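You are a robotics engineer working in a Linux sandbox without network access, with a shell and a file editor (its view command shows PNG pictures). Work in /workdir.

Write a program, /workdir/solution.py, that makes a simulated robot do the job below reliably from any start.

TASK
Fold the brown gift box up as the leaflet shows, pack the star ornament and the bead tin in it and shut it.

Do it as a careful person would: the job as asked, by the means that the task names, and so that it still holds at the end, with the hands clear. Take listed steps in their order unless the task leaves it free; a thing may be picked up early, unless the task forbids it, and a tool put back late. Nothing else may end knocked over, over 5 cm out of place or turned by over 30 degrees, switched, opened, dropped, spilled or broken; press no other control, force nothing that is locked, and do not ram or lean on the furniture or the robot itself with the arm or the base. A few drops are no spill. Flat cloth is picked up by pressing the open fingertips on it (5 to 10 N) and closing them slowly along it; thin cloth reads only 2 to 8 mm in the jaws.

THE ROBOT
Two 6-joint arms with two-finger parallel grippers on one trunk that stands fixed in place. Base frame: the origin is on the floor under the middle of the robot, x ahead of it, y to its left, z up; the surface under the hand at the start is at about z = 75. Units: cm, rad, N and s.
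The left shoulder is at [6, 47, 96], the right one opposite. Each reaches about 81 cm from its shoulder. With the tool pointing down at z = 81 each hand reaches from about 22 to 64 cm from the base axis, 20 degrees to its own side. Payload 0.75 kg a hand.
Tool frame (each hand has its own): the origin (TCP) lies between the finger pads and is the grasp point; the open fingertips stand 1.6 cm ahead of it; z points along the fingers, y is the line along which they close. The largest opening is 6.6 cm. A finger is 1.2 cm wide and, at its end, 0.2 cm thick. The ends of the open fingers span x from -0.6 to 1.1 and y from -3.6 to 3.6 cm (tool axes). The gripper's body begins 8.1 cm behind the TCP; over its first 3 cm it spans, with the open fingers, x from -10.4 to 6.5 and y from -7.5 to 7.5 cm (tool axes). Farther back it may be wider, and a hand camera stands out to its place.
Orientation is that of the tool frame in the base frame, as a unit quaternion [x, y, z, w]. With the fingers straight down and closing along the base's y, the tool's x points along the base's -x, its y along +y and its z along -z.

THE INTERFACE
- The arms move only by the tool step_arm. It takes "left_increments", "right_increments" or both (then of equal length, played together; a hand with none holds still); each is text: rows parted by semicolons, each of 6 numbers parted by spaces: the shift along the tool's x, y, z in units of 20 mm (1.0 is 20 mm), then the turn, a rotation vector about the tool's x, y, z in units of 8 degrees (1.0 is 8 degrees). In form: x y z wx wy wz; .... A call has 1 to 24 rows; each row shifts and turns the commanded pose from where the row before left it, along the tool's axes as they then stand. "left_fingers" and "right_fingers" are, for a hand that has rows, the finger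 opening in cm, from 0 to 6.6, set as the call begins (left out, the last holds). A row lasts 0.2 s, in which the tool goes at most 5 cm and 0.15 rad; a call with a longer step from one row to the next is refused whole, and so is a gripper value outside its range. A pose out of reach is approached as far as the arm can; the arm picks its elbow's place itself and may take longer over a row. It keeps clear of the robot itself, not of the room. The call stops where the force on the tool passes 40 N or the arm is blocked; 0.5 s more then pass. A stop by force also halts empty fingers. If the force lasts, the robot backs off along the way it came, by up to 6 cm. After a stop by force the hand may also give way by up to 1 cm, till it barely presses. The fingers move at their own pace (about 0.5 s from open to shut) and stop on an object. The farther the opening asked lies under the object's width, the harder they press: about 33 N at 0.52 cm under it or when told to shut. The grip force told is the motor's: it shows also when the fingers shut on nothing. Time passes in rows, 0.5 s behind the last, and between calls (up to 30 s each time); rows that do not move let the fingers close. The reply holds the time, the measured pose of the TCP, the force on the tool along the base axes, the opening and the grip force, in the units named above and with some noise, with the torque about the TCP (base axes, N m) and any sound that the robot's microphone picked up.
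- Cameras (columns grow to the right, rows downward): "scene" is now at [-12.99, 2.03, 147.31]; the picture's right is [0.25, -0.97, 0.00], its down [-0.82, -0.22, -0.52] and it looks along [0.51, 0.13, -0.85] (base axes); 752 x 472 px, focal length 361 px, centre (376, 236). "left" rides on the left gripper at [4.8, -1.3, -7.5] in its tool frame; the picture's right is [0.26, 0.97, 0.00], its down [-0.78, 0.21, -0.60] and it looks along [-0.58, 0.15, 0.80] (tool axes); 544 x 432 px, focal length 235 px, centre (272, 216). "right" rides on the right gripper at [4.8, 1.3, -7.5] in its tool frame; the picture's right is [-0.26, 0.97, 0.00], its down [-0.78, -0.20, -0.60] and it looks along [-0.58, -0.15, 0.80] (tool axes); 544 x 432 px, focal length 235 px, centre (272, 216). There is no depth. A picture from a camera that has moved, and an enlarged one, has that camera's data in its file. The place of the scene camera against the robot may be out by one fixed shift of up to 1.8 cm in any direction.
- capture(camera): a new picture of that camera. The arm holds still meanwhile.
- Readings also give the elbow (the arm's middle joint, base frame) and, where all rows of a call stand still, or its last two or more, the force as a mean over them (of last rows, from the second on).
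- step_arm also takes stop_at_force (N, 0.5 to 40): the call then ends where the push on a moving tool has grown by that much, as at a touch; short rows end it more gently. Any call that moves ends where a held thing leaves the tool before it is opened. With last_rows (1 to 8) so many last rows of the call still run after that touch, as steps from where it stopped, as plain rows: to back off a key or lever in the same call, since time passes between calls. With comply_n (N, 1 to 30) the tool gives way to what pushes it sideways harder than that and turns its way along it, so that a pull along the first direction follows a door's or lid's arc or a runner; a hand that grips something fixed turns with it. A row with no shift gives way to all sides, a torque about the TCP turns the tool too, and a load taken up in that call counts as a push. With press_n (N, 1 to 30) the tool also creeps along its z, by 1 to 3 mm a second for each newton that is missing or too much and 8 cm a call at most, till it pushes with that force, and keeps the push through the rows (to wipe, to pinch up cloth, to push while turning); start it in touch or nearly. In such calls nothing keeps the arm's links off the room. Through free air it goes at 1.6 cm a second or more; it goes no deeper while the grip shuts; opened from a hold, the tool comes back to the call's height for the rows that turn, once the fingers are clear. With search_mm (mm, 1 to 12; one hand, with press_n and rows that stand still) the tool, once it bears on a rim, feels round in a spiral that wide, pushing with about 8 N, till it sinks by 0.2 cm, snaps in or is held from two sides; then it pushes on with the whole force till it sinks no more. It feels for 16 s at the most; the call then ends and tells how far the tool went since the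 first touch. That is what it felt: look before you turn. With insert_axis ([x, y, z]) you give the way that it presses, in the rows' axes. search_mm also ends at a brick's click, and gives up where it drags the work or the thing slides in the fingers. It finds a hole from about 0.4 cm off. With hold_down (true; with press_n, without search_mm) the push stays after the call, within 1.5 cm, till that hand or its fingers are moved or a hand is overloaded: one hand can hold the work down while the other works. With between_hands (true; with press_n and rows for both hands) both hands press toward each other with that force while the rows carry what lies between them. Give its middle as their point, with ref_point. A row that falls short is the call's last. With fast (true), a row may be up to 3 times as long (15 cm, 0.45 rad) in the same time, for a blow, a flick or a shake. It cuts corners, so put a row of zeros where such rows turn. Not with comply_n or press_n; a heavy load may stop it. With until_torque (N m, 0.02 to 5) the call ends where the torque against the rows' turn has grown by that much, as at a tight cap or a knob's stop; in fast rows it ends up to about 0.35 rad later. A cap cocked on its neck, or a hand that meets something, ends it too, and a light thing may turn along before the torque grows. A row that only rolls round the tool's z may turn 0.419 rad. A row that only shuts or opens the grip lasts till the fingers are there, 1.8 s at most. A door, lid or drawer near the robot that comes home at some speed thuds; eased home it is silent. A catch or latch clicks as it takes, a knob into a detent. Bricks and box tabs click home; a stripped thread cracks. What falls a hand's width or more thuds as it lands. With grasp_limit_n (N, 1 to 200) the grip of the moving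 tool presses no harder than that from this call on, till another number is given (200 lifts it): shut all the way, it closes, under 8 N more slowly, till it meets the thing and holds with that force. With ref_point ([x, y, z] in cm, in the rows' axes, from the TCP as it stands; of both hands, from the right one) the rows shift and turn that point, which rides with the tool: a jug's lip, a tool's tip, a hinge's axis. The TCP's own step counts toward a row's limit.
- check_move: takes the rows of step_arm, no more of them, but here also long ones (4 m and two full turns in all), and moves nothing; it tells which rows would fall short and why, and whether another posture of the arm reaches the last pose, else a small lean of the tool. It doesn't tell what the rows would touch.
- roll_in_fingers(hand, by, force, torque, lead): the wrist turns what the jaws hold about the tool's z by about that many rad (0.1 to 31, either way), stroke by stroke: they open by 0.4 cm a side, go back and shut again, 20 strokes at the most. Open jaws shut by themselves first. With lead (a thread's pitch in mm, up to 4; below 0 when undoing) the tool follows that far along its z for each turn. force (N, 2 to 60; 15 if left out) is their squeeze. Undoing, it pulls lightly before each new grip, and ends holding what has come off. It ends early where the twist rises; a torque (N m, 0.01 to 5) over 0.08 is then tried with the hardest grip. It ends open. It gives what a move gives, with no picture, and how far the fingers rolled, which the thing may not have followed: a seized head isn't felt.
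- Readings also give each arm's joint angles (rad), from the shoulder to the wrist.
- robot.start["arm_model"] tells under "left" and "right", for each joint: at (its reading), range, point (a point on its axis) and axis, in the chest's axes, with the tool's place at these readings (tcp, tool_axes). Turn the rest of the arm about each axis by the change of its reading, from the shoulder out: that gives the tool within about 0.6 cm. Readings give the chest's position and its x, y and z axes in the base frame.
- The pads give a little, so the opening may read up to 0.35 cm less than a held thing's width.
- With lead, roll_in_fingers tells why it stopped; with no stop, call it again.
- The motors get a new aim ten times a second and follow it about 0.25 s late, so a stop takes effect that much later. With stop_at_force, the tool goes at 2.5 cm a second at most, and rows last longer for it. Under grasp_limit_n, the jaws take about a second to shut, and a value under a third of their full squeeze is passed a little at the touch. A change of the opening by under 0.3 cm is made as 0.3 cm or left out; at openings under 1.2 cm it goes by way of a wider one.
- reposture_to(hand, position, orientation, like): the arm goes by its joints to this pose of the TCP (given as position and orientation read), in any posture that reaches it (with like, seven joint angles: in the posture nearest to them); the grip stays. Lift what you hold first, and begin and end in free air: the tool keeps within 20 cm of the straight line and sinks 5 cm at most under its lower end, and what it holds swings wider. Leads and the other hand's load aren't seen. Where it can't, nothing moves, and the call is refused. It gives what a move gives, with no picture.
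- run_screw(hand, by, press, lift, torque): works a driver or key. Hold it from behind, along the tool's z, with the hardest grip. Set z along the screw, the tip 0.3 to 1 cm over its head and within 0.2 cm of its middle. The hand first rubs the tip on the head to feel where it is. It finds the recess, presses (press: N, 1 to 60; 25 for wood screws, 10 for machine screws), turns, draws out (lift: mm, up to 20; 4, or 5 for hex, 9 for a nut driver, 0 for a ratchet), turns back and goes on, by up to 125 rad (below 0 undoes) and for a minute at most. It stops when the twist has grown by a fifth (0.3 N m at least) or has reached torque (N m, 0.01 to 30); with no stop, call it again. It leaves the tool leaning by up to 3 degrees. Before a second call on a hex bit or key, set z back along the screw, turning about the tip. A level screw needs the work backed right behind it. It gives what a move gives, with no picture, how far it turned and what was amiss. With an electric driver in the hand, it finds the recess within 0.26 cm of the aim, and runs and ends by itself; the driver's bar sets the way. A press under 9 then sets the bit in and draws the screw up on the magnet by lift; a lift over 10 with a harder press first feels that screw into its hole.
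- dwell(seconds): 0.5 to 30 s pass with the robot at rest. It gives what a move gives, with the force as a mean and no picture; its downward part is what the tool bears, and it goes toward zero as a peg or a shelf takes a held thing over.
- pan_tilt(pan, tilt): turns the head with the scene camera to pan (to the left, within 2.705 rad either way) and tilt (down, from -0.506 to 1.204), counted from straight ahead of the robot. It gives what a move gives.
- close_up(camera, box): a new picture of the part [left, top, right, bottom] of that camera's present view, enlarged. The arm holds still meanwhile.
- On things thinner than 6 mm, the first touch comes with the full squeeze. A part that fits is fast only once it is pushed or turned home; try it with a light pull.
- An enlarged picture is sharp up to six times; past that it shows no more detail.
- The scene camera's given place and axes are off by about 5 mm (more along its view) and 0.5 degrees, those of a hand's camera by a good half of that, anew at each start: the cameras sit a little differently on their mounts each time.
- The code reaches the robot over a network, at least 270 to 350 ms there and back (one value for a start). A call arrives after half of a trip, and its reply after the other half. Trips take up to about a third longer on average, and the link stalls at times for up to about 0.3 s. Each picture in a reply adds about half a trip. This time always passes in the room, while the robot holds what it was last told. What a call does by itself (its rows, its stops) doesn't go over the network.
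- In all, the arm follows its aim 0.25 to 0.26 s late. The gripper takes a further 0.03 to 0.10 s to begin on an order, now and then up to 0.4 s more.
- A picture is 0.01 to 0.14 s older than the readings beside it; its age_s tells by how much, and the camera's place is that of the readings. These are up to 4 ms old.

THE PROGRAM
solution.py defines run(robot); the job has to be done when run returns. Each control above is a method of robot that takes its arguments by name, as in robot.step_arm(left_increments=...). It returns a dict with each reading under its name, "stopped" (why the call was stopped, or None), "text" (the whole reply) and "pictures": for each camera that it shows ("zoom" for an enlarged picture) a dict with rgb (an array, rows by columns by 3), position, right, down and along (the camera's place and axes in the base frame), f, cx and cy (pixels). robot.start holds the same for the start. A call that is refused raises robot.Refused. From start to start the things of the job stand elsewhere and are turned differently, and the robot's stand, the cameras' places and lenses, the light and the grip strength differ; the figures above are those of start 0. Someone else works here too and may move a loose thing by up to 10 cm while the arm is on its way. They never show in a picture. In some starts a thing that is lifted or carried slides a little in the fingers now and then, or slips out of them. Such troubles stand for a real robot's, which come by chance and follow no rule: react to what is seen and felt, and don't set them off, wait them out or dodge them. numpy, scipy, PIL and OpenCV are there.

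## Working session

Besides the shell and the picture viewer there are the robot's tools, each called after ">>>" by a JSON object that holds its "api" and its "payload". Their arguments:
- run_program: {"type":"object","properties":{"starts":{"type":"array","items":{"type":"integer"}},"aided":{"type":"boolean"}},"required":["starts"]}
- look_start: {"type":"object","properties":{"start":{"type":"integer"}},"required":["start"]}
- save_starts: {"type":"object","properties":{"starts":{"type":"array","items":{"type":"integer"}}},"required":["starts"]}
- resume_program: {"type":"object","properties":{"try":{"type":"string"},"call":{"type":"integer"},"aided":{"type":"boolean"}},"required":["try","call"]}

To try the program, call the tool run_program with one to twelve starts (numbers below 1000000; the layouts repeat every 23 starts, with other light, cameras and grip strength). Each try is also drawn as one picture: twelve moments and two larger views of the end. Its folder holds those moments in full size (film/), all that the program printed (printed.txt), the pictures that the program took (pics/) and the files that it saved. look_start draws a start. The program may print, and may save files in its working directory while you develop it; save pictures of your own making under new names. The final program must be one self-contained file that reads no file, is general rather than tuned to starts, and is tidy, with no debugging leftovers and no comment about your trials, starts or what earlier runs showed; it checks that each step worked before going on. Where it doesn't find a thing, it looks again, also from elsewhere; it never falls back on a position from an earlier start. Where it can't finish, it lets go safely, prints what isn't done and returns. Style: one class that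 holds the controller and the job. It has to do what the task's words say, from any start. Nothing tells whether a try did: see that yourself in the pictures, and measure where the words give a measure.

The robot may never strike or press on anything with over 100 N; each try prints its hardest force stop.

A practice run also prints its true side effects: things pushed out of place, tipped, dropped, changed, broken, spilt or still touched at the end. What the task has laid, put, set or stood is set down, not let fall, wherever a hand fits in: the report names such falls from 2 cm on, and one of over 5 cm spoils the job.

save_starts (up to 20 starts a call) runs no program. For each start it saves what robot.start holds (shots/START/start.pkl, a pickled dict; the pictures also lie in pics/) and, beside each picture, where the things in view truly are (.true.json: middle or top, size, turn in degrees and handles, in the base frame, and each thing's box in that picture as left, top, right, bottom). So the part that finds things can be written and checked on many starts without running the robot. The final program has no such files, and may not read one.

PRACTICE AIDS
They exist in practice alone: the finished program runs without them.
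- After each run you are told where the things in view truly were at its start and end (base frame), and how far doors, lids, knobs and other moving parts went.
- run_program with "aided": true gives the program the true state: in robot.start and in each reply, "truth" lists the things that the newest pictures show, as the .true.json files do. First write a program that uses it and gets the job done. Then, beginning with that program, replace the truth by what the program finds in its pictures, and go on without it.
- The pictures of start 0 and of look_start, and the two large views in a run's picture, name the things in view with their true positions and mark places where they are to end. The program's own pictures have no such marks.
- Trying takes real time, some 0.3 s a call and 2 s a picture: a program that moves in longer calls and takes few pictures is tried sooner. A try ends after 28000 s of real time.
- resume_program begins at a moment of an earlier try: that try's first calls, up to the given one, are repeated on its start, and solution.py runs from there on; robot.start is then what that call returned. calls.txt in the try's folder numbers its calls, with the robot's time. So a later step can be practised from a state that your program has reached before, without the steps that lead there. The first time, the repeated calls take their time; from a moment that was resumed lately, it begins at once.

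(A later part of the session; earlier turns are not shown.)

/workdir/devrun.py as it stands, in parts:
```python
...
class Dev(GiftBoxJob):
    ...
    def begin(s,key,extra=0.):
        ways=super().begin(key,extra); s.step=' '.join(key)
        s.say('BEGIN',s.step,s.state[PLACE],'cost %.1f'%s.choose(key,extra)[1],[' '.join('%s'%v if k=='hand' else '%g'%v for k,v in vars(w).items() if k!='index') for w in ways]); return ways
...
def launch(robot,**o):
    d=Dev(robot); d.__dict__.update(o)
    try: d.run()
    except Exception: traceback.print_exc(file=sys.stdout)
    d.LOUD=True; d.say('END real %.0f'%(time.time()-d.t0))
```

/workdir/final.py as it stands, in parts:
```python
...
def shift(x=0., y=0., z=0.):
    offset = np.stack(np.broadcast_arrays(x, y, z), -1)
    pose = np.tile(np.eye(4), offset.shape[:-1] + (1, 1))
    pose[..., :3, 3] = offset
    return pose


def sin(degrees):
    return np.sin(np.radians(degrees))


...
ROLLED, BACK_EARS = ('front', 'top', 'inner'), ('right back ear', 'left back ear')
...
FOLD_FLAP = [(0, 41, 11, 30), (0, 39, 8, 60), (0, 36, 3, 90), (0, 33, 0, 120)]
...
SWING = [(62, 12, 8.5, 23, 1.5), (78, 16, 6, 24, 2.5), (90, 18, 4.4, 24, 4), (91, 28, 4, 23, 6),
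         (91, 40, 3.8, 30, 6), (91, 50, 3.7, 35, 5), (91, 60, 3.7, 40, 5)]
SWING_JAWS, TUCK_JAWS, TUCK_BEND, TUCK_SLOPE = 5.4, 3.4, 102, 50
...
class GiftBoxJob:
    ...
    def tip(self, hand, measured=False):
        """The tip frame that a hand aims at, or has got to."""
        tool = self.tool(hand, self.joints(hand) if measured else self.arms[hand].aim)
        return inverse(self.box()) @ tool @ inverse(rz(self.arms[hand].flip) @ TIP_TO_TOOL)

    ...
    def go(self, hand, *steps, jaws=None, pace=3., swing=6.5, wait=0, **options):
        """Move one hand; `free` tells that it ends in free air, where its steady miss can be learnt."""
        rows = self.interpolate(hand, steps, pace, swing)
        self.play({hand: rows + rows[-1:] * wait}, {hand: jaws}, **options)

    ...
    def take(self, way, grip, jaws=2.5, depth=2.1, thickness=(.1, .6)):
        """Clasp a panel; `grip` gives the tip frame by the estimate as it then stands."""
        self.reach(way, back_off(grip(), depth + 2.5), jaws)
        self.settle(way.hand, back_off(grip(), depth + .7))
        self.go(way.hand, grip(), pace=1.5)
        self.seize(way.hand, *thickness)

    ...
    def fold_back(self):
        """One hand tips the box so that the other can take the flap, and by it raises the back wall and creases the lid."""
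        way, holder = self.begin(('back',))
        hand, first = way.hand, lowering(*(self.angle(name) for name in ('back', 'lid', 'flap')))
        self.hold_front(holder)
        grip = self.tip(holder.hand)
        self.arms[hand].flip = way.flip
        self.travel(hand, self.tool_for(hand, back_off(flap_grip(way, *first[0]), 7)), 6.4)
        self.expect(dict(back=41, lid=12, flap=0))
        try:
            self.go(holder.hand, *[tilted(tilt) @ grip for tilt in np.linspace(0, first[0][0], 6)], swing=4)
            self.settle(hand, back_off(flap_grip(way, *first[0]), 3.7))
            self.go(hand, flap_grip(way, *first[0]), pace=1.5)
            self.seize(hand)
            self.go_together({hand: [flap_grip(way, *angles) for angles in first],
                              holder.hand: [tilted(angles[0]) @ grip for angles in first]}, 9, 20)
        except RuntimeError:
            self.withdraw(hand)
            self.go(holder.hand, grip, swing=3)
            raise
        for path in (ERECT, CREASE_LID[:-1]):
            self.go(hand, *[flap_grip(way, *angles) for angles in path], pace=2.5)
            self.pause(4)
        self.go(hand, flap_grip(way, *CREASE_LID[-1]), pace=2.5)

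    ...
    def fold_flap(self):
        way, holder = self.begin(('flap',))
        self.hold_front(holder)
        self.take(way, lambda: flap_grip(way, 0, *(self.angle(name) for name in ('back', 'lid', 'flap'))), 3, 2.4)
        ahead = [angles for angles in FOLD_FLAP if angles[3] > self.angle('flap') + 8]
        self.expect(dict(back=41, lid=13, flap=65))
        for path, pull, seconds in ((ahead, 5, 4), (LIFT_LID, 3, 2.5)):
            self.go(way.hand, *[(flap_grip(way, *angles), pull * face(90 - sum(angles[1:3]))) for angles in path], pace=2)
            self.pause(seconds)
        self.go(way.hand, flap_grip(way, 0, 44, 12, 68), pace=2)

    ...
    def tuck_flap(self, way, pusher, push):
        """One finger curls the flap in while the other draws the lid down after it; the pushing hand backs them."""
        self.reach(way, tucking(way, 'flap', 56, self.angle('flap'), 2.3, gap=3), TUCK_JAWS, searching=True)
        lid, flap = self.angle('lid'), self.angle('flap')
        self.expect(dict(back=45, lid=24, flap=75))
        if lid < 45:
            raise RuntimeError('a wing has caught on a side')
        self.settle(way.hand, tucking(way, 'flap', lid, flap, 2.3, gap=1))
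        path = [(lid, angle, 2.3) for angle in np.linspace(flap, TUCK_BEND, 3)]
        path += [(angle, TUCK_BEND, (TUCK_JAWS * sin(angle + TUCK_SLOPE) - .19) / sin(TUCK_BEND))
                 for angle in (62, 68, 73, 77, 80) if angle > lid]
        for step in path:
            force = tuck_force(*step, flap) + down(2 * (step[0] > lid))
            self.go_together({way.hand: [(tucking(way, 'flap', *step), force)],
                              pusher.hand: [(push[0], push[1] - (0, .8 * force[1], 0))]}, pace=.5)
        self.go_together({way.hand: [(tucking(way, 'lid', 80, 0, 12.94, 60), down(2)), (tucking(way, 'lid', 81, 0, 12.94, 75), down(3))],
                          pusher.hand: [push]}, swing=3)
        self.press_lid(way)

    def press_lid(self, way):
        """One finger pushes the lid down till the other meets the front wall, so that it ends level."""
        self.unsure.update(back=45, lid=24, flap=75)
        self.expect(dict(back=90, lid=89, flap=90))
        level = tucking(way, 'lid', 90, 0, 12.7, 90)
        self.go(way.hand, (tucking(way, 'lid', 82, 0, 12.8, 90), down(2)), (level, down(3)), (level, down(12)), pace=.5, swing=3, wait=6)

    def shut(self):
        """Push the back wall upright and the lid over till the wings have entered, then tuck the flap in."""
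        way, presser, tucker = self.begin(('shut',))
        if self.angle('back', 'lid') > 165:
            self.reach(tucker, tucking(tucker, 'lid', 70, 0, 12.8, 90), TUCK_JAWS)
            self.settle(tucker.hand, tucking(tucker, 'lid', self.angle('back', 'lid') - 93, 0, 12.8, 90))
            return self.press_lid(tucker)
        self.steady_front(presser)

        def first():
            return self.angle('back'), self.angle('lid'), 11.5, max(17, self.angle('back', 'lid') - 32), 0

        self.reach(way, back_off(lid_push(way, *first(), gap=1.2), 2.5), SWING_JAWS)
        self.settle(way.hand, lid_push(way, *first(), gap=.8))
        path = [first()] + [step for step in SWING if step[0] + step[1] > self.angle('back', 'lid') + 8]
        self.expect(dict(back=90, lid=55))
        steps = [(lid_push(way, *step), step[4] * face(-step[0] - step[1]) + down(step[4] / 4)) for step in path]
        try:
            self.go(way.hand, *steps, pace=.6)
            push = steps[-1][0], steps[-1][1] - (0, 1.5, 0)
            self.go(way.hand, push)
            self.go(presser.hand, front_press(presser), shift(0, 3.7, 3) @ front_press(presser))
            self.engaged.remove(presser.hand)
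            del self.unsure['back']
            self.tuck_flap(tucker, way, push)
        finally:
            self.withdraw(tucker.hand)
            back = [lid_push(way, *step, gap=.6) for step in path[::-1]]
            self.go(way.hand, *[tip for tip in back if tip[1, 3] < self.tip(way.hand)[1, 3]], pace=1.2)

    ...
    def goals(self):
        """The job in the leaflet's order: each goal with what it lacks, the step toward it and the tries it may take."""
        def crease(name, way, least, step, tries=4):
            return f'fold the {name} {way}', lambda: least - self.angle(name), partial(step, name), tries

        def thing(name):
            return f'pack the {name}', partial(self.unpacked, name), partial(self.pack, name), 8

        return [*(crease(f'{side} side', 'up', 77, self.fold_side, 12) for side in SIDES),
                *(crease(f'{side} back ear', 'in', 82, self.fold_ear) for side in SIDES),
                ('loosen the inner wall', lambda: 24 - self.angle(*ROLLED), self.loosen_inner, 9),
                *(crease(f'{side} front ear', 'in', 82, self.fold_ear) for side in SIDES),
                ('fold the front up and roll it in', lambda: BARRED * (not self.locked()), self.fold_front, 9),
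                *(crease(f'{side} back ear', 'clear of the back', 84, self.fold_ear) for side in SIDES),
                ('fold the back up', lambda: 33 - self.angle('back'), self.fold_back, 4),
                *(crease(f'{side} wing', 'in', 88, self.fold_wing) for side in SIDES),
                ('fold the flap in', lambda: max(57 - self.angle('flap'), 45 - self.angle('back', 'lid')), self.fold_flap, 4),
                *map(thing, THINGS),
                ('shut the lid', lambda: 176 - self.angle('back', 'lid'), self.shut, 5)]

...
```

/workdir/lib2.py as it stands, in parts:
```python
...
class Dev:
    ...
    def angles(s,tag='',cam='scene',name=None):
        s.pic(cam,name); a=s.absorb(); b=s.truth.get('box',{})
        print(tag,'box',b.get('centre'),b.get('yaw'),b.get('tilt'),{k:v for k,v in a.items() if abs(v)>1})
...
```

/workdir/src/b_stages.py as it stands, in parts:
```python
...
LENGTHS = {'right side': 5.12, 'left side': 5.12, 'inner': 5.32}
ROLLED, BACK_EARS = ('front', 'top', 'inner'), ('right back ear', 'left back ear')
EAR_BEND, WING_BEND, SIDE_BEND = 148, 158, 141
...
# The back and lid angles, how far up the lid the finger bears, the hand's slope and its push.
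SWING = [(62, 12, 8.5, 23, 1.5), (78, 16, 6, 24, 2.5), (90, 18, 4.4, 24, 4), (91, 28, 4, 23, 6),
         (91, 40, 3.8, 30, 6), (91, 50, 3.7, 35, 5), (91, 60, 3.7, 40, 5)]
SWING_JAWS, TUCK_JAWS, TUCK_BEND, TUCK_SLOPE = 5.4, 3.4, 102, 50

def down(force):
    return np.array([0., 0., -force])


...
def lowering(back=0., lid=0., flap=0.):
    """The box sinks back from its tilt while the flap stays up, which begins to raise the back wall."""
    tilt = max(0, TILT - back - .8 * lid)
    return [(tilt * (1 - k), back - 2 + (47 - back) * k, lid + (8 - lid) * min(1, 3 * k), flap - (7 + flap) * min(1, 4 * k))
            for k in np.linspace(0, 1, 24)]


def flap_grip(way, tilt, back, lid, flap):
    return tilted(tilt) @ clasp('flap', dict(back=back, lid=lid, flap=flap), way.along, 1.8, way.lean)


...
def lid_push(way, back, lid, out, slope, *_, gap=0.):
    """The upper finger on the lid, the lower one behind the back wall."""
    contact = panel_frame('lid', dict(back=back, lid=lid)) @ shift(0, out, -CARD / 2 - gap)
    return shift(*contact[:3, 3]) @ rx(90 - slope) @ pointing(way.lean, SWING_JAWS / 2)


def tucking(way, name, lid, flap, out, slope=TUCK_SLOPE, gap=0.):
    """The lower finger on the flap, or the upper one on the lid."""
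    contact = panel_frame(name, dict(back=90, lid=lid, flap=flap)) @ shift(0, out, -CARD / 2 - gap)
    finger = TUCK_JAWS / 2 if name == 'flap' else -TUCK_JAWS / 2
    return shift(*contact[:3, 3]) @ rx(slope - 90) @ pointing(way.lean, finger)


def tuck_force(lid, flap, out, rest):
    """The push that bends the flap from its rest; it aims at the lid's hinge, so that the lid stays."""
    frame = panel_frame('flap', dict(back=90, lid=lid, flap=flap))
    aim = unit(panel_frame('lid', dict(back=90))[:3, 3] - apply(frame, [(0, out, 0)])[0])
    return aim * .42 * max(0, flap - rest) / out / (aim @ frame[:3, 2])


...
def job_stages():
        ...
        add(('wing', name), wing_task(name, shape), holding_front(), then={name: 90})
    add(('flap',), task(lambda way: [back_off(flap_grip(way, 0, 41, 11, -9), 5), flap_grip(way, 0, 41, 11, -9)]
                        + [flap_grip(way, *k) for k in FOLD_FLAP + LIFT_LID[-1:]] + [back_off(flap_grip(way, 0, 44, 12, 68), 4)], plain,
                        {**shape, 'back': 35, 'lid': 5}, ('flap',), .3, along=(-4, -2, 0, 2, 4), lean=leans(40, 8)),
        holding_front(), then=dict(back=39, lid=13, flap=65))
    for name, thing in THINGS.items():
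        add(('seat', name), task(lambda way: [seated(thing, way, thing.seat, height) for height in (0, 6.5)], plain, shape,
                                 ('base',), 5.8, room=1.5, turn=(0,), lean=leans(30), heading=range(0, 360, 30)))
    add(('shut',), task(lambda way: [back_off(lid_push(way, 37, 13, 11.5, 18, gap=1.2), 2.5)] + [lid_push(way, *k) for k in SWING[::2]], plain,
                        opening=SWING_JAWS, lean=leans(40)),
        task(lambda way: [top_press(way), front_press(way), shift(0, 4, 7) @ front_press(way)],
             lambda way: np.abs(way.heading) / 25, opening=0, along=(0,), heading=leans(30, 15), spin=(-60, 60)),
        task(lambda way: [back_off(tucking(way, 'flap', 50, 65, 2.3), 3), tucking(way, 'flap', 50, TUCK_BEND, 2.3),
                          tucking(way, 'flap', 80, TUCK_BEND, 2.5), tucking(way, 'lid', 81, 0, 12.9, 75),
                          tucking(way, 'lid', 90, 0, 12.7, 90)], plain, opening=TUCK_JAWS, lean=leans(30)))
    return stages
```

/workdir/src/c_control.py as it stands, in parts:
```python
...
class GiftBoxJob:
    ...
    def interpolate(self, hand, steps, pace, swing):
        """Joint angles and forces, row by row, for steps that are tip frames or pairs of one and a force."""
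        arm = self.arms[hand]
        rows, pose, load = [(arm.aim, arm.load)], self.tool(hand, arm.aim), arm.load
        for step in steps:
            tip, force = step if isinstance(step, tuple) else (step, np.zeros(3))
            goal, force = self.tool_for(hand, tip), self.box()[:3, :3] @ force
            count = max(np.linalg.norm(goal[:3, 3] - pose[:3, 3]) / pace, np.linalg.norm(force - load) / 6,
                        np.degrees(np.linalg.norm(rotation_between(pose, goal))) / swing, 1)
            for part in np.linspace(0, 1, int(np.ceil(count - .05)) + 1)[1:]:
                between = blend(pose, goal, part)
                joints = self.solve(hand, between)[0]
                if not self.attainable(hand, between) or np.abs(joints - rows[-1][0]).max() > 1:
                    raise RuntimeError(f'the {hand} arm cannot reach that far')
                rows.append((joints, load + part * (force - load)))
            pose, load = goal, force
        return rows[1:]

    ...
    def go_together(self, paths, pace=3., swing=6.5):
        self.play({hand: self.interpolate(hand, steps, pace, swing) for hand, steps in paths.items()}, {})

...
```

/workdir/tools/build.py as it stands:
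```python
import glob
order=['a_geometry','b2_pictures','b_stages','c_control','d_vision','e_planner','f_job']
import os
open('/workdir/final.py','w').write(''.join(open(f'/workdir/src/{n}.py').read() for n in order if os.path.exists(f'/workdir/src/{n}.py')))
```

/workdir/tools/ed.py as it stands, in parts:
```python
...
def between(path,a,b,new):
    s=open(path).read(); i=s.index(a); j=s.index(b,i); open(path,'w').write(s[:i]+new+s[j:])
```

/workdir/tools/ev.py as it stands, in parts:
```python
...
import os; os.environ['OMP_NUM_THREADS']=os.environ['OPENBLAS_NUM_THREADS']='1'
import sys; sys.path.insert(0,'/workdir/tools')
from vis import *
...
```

View /workdir/m.png

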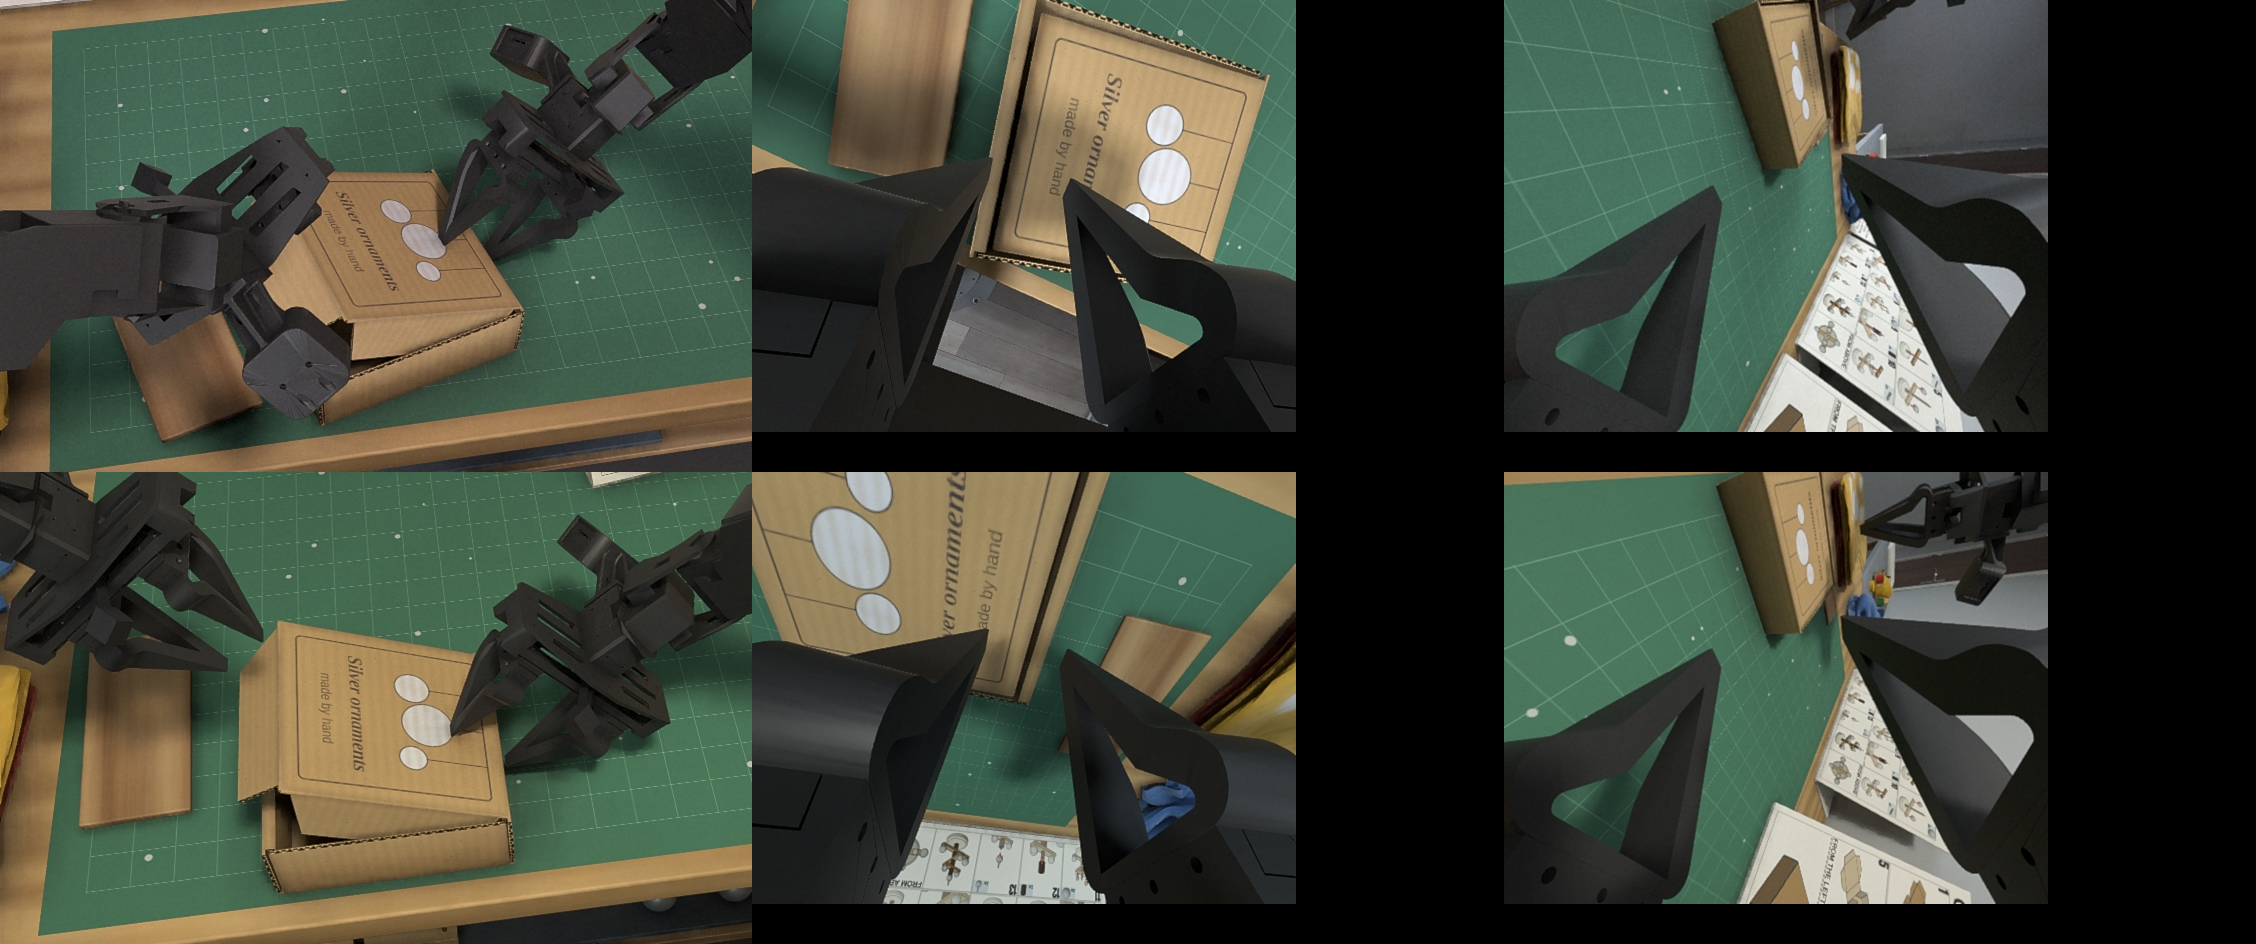

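```bash
cd /workdir && cat > /tmp/e1.py <<'EOF'
import sys; sys.path.insert(0,'/workdir/tools'); from ed import *
between(F,"        path = [(lid, angle, 2.3) for angle in np.linspace(flap, TUCK_BEND, 3)]","        self.go_together({way.hand: [(tucking(way, 'lid', 80, 0, 12.94, 60)",'''        path = [(lid, angle, 2.3) for angle in np.linspace(flap, TUCK_BEND, 3)]
        path += [(angle, TUCK_BEND, (TUCK_JAWS * sin(angle + TUCK_SLOPE) - .19) / sin(TUCK_BEND))
                 for angle in (62, 68, 73, 77, 80) if angle > lid]
        inward = 0
        for lead in (.45, .85, 1.25):
            for step in path:
                aim, force = tucking(way, 'flap', *step), tuck_force(*step, flap) + down(2 * (step[0] > lid))
                self.go_together({way.hand: [(shift(y=-inward) @ aim, force)],
                                  pusher.hand: [(push[0], push[1] - (0, .8 * force[1], 0))]}, pace=.5)
                (ahead, high), slid = (self.tip(way.hand, True) - aim)[1:3, 3], (self.tip(pusher.hand, True) - push[0])[1, 3]
                inward = np.clip(inward + .8 * (lead + ahead - slid), 0, lead + .4)
            if high < .25 + lead / 4:
                break
            path = path[-4:-3] + path[-4:]
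        else:
            raise RuntimeError('the flap has caught on the front wall')
''')
sub(F,'''        """One finger curls the flap in while the other draws the lid down after it; the pushing hand backs them."""''',
'''        """One finger curls the flap in while the other draws the lid down after it.

        The pushing hand backs them and tells how far the box slides. A flap that lands on the wall is curled in further.
        """''')
sub(F,'''        self.take(way, lambda: flap_grip(way, 0, *(self.angle(name) for name in ('back', 'lid', 'flap'))), 3, 2.4)
        ahead = [angles for angles in FOLD_FLAP if angles[3] > self.angle('flap') + 8]
''','''        self.take(way, lambda: flap_grip(way, 0, *map(self.angle, COVER)), 3, 2.4)
        ahead = [angles for angles in FOLD_FLAP if angles[3] > min(self.angle('flap'), 90) + 8]
        ahead[:1] = np.linspace((0, *map(self.angle, COVER)), ahead[0], 2 + int(self.angle('back', 'lid') / 20))[1:]
''')
sub(F,"lowering(*(self.angle(name) for name in ('back', 'lid', 'flap')))","lowering(*map(self.angle, COVER))")
sub(B,"ROLLED, BACK_EARS = ('front', 'top', 'inner'), ('right back ear', 'left back ear')","ROLLED, COVER, BACK_EARS = ('front', 'top', 'inner'), ('back', 'lid', 'flap'), ('right back ear', 'left back ear')")
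sub(F,'''        way, presser, tucker = self.begin(('shut',))
        if self.angle('back', 'lid') > 165:''','''        if self.angle('back', 'lid') <= 165 and (self.angle('lid') > 28 or self.angle('flap') < 50):
            return self.fold_flap()
        way, presser, tucker = self.begin(('shut',))
        if self.angle('back', 'lid') > 165:''')
sub(F,"self.shut, 5)]","self.shut, 7)]")
EOF
python /tmp/e1.py && python tools/build.py && cat > solution.py <<'EOF'
import sys; sys.path.insert(0,'/workdir')
from devrun import launch
def run(robot):
    launch(robot,REPAIR=False,resume='/workdir/runs/079_start85/ck710.pkl')
EOF
sed -n 1,5p runs/079_start85/calls.txt | cut -c1-150; tail -3 runs/079_start85/calls.txt | cut -c1-150; grep -n "710\|711" runs/079_start85/calls.txt | cut -c1-100 | head -5
```

```text
1 4.7 s step_arm
2 7.9 s step_arm
3 9.3 s pan_tilt
4 9.6 s capture
5 10.6 s close_up
843 1815.0 s step_arm
844 1817.0 s step_arm
845 1817.5 s close_up
317:317 711.9 s step_arm
710:710 1537.4 s close_up
711:711 1553.8 s step_arm
791:791 1710.1 s step_arm
```

>>> {"api": "resume_program", "payload": {"try": "079_start85", "call": 710, "aided": true}}

```text
start 85: the program ran to its end; ended at 1773 s after 106 calls; force stops 0; side effects: silver star broken; gift box lid is still touched; picture: runs/080_start85/film.png
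truly, at the start (base frame, cm): brown gift box middle [50.5, -13.9, 75.1], turned -178.0 degrees; star ornament middle [44.9, 14.8, 76.4], turned -86.0 degrees; brown gift box inside top [50.5, -14.1, 75.3], turned -178.0 degrees; bead tin middle [54.1, 13.9, 76.4], turned -96.0 degrees; brown gift box right back ear middle [40.8, -25.0, 75.1], turned to 0.0 degrees (shut 90.0, open 0.0); brown gift box back wall middle [51.0, -24.6, 75.1], turned to -0.0 degrees (shut 90.0, open 0.0); brown gift box right lid wing middle [42.2, -35.5, 75.1], turned to 0.0 degrees (shut 90.0, open 0.0); brown gift box right side middle [40.3, -14.3, 75.1], turned to -0.0 degrees (shut 90.0, open 0.0); brown gift box lid middle [51.4, -34.8, 75.1], turned to 0.0 degrees (shut 90.0, open 0.0); brown gift box left back ear middle [61.2, -24.2, 75.1], turned to 0.0 degrees (shut 90.0, open 0.0); brown gift box left lid wing middle [60.5, -34.8, 75.1], turned to 0.0 degrees (shut 90.0, open 0.0); brown gift box right front ear middle [39.9, -3.6, 75.1], turned to -0.0 degrees (shut 90.0, open 0.0); paint dabber middle [44.0, -49.5, 78.9], turned 90.0 degrees; brown gift box lid flap middle [51.8, -44.5, 75.1], turned to 0.0 degrees (shut 90.0, open 0.0); brown gift box left side middle [60.7, -13.5, 75.1], turned to -0.0 degrees (shut 90.0, open 0.0); brown gift box front wall middle [50.1, -3.2, 75.1], turned to -0.0 degrees (shut 90.0, open 0.0)
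truly, at the end (base frame, cm): brown gift box middle [24.8, -56.1, 97.6], turned 180.0 degrees; star ornament middle [-789.1, 945.1, -6000.1], turned 98.0 degrees; bead tin middle [31.2, -45.1, 75.8], turned -61.0 degrees; brown gift box back wall middle [24.9, -48.2, 103.6], turned to 52.0 degrees (shut 90.0, open 0.0); brown gift box lid middle [24.8, -42.4, 96.5], turned to 61.2 degrees (shut 90.0, open 0.0); brown gift box right back ear middle [20.0, -48.9, 102.0], turned to 87.8 degrees (shut 90.0, open 0.0); brown gift box right lid wing middle [17.5, -44.0, 95.5], turned to 89.8 degrees (shut 90.0, open 0.0); brown gift box left side middle [32.4, -54.2, 95.8], turned to 89.7 degrees (shut 90.0, open 0.0); brown gift box right side middle [17.1, -54.2, 96.1], turned to 89.4 degrees (shut 90.0, open 0.0); brown gift box lid flap middle [24.6, -40.1, 87.7], turned to 52.2 degrees (shut 90.0, open 0.0); brown gift box inner wall middle [24.6, -59.2, 90.3], turned to 91.1 degrees (shut 90.0, open 0.0); brown gift box wall top middle [24.6, -57.5, 88.4], turned to 88.1 degrees (shut 90.0, open 0.0); brown gift box front wall middle [24.6, -59.7, 89.8], turned to 89.4 degrees (shut 90.0, open 0.0); paint dabber middle [44.0, -49.5, 78.9], turned 90.0 degrees; folded yellow t-shirt middle [45.0, 31.5, 78.1], turned -89.0 degrees; folded red t-shirt middle [46.0, 31.9, 76.0], turned -91.0 degrees
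truly, parts that move: brown gift box right back ear turns from 90 (shut) to 0 (open) degrees: 0 at the start, -3.3 to 148.2 on the way, 87.8 at the end; brown gift box back wall turns from 90 (shut) to 0 (open) degrees: -0 at the start, -2.2 to 90.9 on the way, 52 at the end; brown gift box right lid wing turns from 90 (shut) to 0 (open) degrees: 0 at the start, 0 to 153 on the way, 89.8 at the end; brown gift box right side turns from 90 (shut) to 0 (open) degrees: -0 at the start, -0 to 136.9 on the way, 89.4 at the end; brown gift box lid turns from 90 (shut) to 0 (open) degrees: 0 at the start, -0.9 to 91.4 on the way, 61.2 at the end; brown gift box left back ear turns from 90 (shut) to 0 (open) degrees: 0 at the start, -3 to 148.2 on the way, 89.5 at the end; brown gift box left lid wing turns from 90 (shut) to 0 (open) degrees: 0 at the start, 0 to 150 on the way, 87.9 at the end; brown gift box right front ear turns from 90 (shut) to 0 (open) degrees: -0 at the start, -3.2 to 147.7 on the way, 89.6 at the end
Trying to shut the lid: the right arm cannot reach that far.
Trying to shut the lid: the flap has caught on the front wall.
The box is folded, packed and shut.
[816 1772s] END real 191
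```

```bash
cd /workdir && cut -c1-230 runs/080_start85/log.txt
```

```text
[710 1537s] GOAL shut the lid lack 74 real 54
[714 1574s] fit 80 ls 0s true [ 41.   -1.8 -16. ] perr [0.2 0.2 0.4]  | 
[716 1578s]   move l op 2.50/0 r0.1 tip [0.26 7.96 6.37] miss [0.3 0.1 0.1] F [-6  3  1]
[717 1579s]   move l op 2.50/0 r0.2 tip [-0.15  7.68  6.06] miss [-0.2 -0.1 -0.2] F [ 7 -4 -1]
[718 1580s]   move l op 2.50/0 r0.2 tip [-0.03  7.97  6.21] miss [-0.   0.2 -0.1] F [ 6 -3 -1]
[719 1581s]   move l op 2.50/0 r-0.0 tip [0.14 7.8  1.86] miss [ 0.1 -0.  -0.1] F [0 1 1]
[720 1583s]   move l op 0.83/32 r-0.0 tip [0.13 7.8  1.82] miss [ 0.1 -0.  -0.2] F [ 1 -1  6]
[721 1586s]   move l op 0.83/32 r0.3 tip [-2.87  3.24  1.88] miss [-0.2 -0.  -0.1] F [-6  4  1]
[721 1586s] haul left [ 41.2  -1.6 -15.6] -> [40.5 -5.5  7.5]
[726 1595s] fit 81 sl 0s true [40.1 -5.7  8. ] perr [ 0.2  0.2 -0.3]  | Rf=90(+3)
[726 1595s] BEGIN flap [40.3 -5.5  7.7] cost 1.9 ['right 0 8 180', 'left -4 -20 180']
[730 1602s] fit 82 ls 0s true [40.1 -5.7  8. ] perr [ 0.2  0.2 -0.4]  | Rf=90(+4)
[732 1606s]   move l op 2.55/0 r-0.1 tip [-5.53  7.82  5.92] miss [-0.1 -0.  -0.1] F [ 0 -4 -1]
[733 1607s]   move l op 2.55/0 r-0.5 tip [-4.    7.66  2.2 ] miss [-0.  -0.2  0.2] F [-2  3  2]
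[734 1609s]   move l op 0.83/32 r-0.5 tip [-3.91  7.57  2.19] miss [ 0.1 -0.3  0.2] F [-2  5  1]
[734 1609s] TROUBLE shut the lid the right arm cannot reach that far @ ['shut', 'fold_flap', 'take', 'reach', 'travel']
[739 1619s] fit 83 sl 0s true [40.2 -5.9  8. ] perr [ 0.2  0.2 -0.1]  | Rf=90(+4)
[739 1619s] GOAL shut the lid lack 75 real 84
[739 1619s] BEGIN flap [40.4 -5.7  7.9] cost 3.4 ['right 2 16 180', 'left 0 0 0']
[742 1625s] fit 84 ls 0s true [40.2 -5.9  8. ] perr [ 0.2  0.3 -0.1]  | Rf=90(+4)
[744 1628s]   move l op 2.55/0 r0.1 tip [0.35 7.99 6.26] miss [ 0.4  0.2 -0. ] F [-3  6  1]
[745 1629s]   move l op 2.55/0 r0.1 tip [-0.22  7.61  6.25] miss [-0.2 -0.2 -0.1] F [ 4 -7 -1]
[746 1630s]   move l op 2.55/0 r0.3 tip [-0.09  7.88  6.  ] miss [-0.1  0.1 -0.3] F [ 4 -7 -1]
[747 1632s]   move l op 2.55/0 r0.4 tip [0.11 7.79 1.92] miss [ 0.1 -0.  -0.1] F [ 0 -1  1]
[748 1633s]   move l op 0.83/33 r0.3 tip [0.07 7.79 1.64] miss [ 0.1 -0.  -0.4] F [ 1 -4  6]
[752 1640s] fit 85 r 0s true [40.2 -6.   8. ] perr [ 0.2  0.3 -0.3]  | Rf=90(+4)
[754 1643s]   move l op 0.83/32 r0.0 tip [0.07 7.82 1.64] miss [ 0.1 -0.  -0.4] F [ 1 -2  4] r op 2.99/0 r35.4 tip [-2.87 -5.91 22.79] miss [-0. -0.  0.] F [5 7 0]
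[755 1644s]   move l op 0.83/32 r0.0 tip [0.07 7.82 1.64] miss [ 0.1 -0.  -0.4] F [ 1 -3  3] r op 2.99/0 r35.8 tip [-2.13 -7.69 20.13] miss [-0.1 -0.1 -0.2] F [3 5 0]
[756 1646s]   move l op 0.83/32 r0.0 tip [0.07 7.82 1.64] miss [ 0.1 -0.  -0.4] F [ 1 -3  4] r op 0.18/32 r35.8 tip [-2.14 -7.7  20.13] miss [-0.1 -0.1 -0.2] F [3 3 1]
[757 1651s]   move l op 0.83/32 r-0.3 tip [0.12 7.7  1.65] miss [ 0.1 -0.1 -0.4] F [ 1 -4  3] r op 0.18/32 r62.4 tip [ -1.97 -23.75  12.43] miss [ 0.  -0.1  0.4] F [-3  0  0]
[759 1658s]   move l op 0.83/32 r-0.2 tip [0.15 7.74 1.64] miss [ 0.1 -0.1 -0.4] F [ 1 -1  3] r op 0.18/32 r51.5 tip [ -1.94 -12.56  20.77] miss [ 0.1 -0.1  0.1] F [-3 -3 -2]
[761 1663s]   move l op 0.83/32 r-0.2 tip [0.11 7.7  1.64] miss [ 0.1 -0.1 -0.4] F [ 0 -2  4] r op 0.18/32 r34.0 tip [ -2.2  -19.24  17.84] miss [-0.2  0.1  0. ] F [ 5  3 -1]
[769 1679s] fit 86 slr 9s true [40.2 -6.1  8. ] perr [ 0.2  0.4 -0.2]  | back=34(-1) lid=26(+1) flap=64(+1) Rf=90(+5)
[769 1679s] GOAL shut the lid lack 115 real 130
[769 1679s] BEGIN shut [40.4 -5.7  7.8] cost 0.5 ['right 0 0', 'left 0 0 -60 0', 'left 0 0']
[769 1679s] bear left 0.0 0.0 -60.0 0.0
[772 1694s] fit 87 ls 0s true [40.2 -6.1  8. ] perr [ 0.2  0.4 -0.2]  | Rf=90(+5)
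[774 1698s]   move l op 0.00/23 r0.2 tip [0.08 7.49 6.11] miss [ 0.1  0.1 -0.3] F [ 4 -7 -1]
[775 1699s]   move l op 0.00/22 r0.2 tip [0.13 7.4  6.71] miss [0.1 0.1 0.3] F [ 0 -1 -1]
[776 1700s]   move l op 0.00/23 r-0.1 tip [-0.01  7.43  6.17] miss [-0.   0.1 -0.2] F [ 4 -6 -1]
[777 1702s]   move l op 0.00/23 r0.2 tip [-0.04  7.54  5.21] miss [-0.   0.2 -0.4] F [ 0  0 33]
[779 1707s]   move l op 0.00/23 r0.0 tip [-0.04  7.54  6.81] miss [-0.   0.2 -0.3] F [ 0  0 -2]
[781 1712s]   move l op 0.00/23 r-49.6 tip [-0.05  7.84  5.27] miss [-0.1  0.2 -0.3] F [ 1 -2 13]
[783 1717s] fit 88 r 0s true [40.2 -6.   8. ] perr [ 0.2  0.4 -0.1]  | Rf=90(+5)
[785 1720s]   move l op 0.00/23 r-49.6 tip [-0.02  7.77  5.27] miss [-0.   0.2 -0.3] F [ 1 -2 16] r op 5.38/0 r61.1 tip [  0.27 -20.06  10.33] miss [0.3 0.  0.1] F [-2  1  1]
[786 1721s]   move l op 0.00/24 r-49.6 tip [-0.02  7.77  5.27] miss [-0.   0.2 -0.3] F [ 1 -1 15] r op 5.38/0 r60.6 tip [ -0.13 -20.11  10.03] miss [-0.1 -0.  -0.2] F [ 4  0 -2]
[787 1722s]   move l op 0.00/23 r-49.6 tip [-0.02  7.78  5.27] miss [-0.   0.2 -0.3] F [ 1 -1 14] r op 5.38/0 r60.6 tip [  0.06 -20.14  10.3 ] miss [ 0.1 -0.1  0. ] F [ 0  0 -3]
[789 1730s]   move l op 0.00/23 r-49.6 tip [0.04 7.83 5.26] miss [ 0.   0.3 -0.3] F [ 1  0 16] r op 5.15/0 r52.0 tip [ 0.5  -5.58  7.67] miss [0.5 1.1 2.6] F [-8 -4 23]
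[790 1731s]   move l op 0.00/23 r-49.6 tip [0.04 7.83 5.26] miss [ 0.   0.3 -0.3] F [ 0  1 15] r op 5.12/0 r51.9 tip [ 0.5  -5.58  7.67] miss [0.5 1.1 2.6] F [-4 -3 23]
[791 1732s]   move l op 0.00/23 r-50.1 tip [ 0.36 11.23  8.54] miss [ 0.4 -0.1 -0. ] F [ 2 -2 -2] r op 5.15/0 r51.8 tip [ 0.53 -5.63  7.39] miss [0.5 1.  2.3] F [-2 -1 20]
[794 1736s] fit 89 ls 1s true [40.4 -5.9  9. ] perr [0.2 0.2 0.4]  | lid=85(-2) flap=49(+15) Rf=90(+9) Rb=90(-3) Lb=90(-3)
[796 1741s]   move r op 5.10/0 r52.1 tip [ 0.41 -5.37  7.37] miss [0.4 1.3 2.3] F [-9 -1 26] l op 3.43/1 r-40.1 tip [0.16 7.14 6.48] miss [0.2 0.1 0.1] F [-4  8  5]
[797 1742s]   move r op 5.15/0 r51.9 tip [ 0.62 -5.69  7.38] miss [0.6 0.9 2.3] F [-5 -4 23] l op 3.48/3 r-40.3 tip [0.43 6.78 6.5 ] miss [0.4 0.4 0.5] F [-6 19 13]
[798 1743s]   move r op 5.15/0 r51.9 tip [ 1.   -6.2   7.38] miss [1.  0.4 2.3] F [-4 -8 24] l op 3.54/5 r-40.5 tip [0.92 6.21 6.56] miss [0.9 0.6 0.7] F [-7 26 14]
[799 1745s]   move r op 5.12/0 r51.9 tip [ 1.02 -6.23  7.38] miss [1.  0.4 2.3] F [-1 -2 24] l op 3.41/0 r-40.3 tip [0.36 6.59 6.39] miss [0.4 0.  0. ] F [ 3 -4 -3]
[800 1746s]   move r op 5.15/0 r51.9 tip [ 1.07 -6.26  7.38] miss [1.1 0.4 2.3] F [-1 -8 25] l op 3.51/4 r-40.1 tip [0.26 6.29 6.42] miss [0.3 0.4 0.4] F [-8 21 12]
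[801 1747s]   move r op 5.20/0 r51.5 tip [ 1.49 -6.82  7.38] miss [ 1.5 -0.2  2.3] F [ -4 -11  24] l op 3.56/5 r-40.3 tip [0.93 5.47 6.64] miss [0.9 0.6 0.7] F [-9 28 14]
[802 1749s]   move r op 5.15/0 r51.6 tip [ 1.49 -6.82  7.39] miss [ 1.5 -0.2  2.3] F [-3 -5 25] l op 3.41/0 r-40.1 tip [0.27 5.99 6.34] miss [ 0.3  0.2 -0. ] F [ 2 -3 -2]
[803 1750s]   move r op 5.17/0 r51.5 tip [ 1.72 -7.01  7.39] miss [ 1.7 -0.4  2.3] F [ -1 -10  25] l op 3.51/4 r-39.8 tip [0.47 5.46 6.47] miss [0.5 0.7 0.5] F [-7 23 14]
[804 1752s]   move r op 5.20/0 r51.4 tip [ 2.02 -7.58  7.38] miss [ 2.  -0.9  2.3] F [ -2 -14  26] l op 3.59/6 r-40.1 tip [0.93 4.84 6.51] miss [0.9 0.9 0.6] F [-8 31 16]
[806 1758s]   move r op 5.38/0 r60.7 tip [  0.05 -19.82  10.34] miss [ 0.   0.1 -0. ] F [ 0  0 -4]
[806 1758s] TROUBLE shut the lid the flap has caught on the front wall @ ['shut', 'tuck_flap']
[811 1770s] TEXT heard: crash
[816 1772s] fit 90 s 3s true [ 24.8 -56.2   0. ] perr [23.2 65.  -5.6] TILT132 | back=52(+44) lid=61(+22) flap=52(+14)
[816 1772s] END real 191
```

View /workdir/runs/080_start85/film.png

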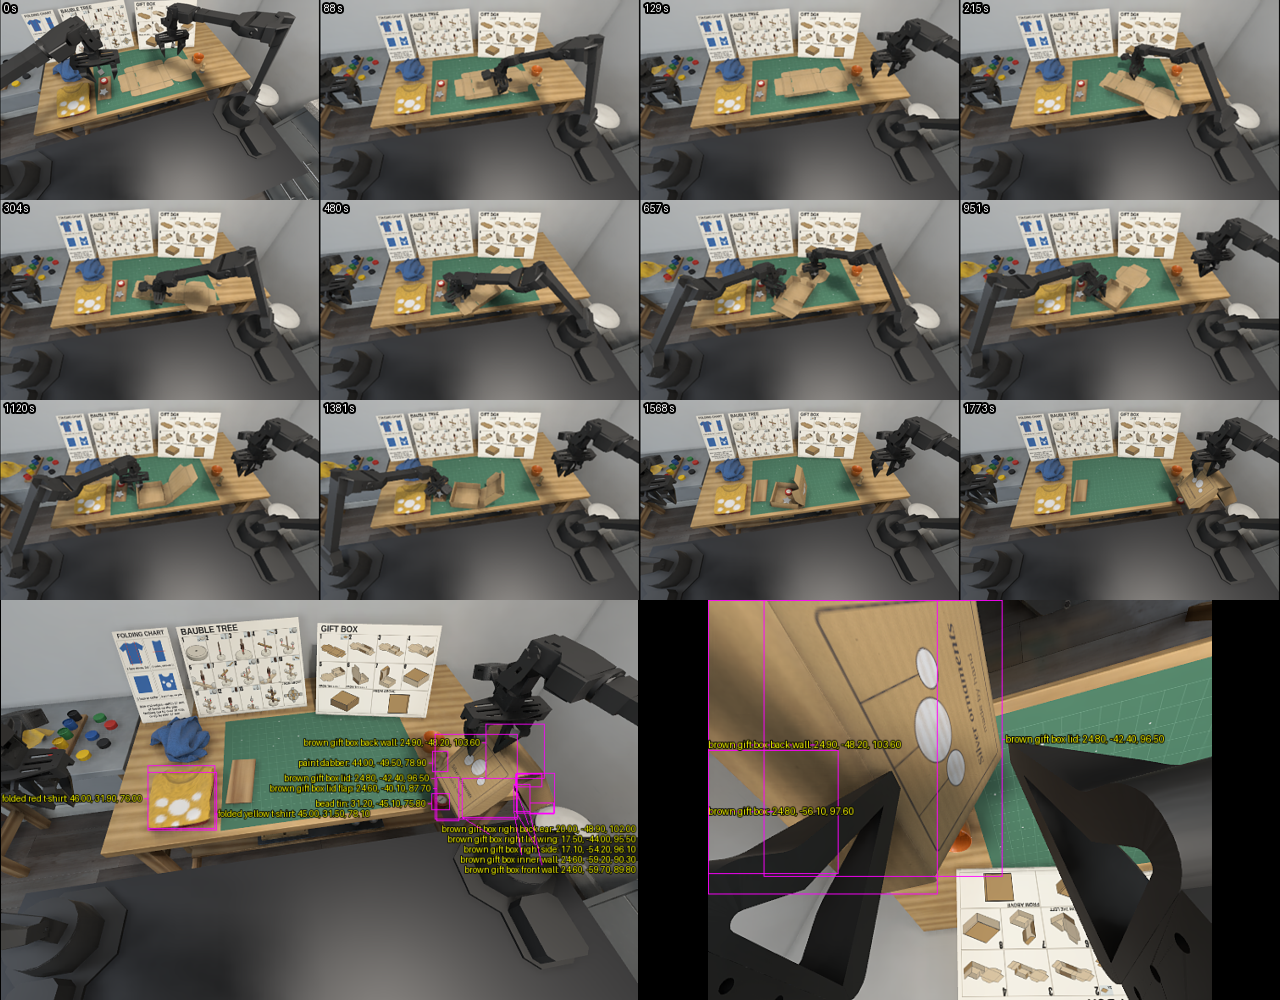

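```bash
cd /workdir && cat > /tmp/e1.py <<'EOF'
import sys; sys.path.insert(0,'/workdir/tools'); from ed import *
between(B,"SWING = [","SWING_JAWS, TUCK",'''SWING = [(62, 12, 8.5, 23, 1.5), (68, 18, 4.6, 24, 2), (80, 18, 3.8, 24, 3), (90, 18, 3.8, 24, 4), (91, 28, 3.8, 23, 6),
         (91, 40, 3.8, 30, 6), (91, 50, 3.7, 35, 5), (91, 60, 3.7, 40, 5)]
''')
sub(B,"[lid_push(way, *k) for k in SWING[::2]]","[lid_push(way, *k) for k in SWING[1::2]]")
sub(F,'''            self.go(way.hand, *steps, pace=.6)
            push =''','''            for step in steps:
                self.go(way.hand, step, pace=.6)
                if (self.tip(way.hand, True) - step[0])[2, 3] > .8:
                    raise RuntimeError('the lid is stuck')
            push =''')
sub(F,'''        if lid < 45:
            raise RuntimeError('a wing has caught on a side')''','''        if not 45 < lid < 74:
            raise RuntimeError('the lid has not followed')''')
sub(F,"self.angle('lid') > 28 or","self.angle('lid') > 30 or")
EOF
python /tmp/e1.py && python tools/build.py && cat > solution.py <<'EOF'
import sys; sys.path.insert(0,'/workdir')
from devrun import launch
def run(robot):
    launch(robot,REPAIR=False,resume='/workdir/runs/079_start85/ck710.pkl',DETAIL=('shut!',))
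EOF
```

```text
(no output)
```

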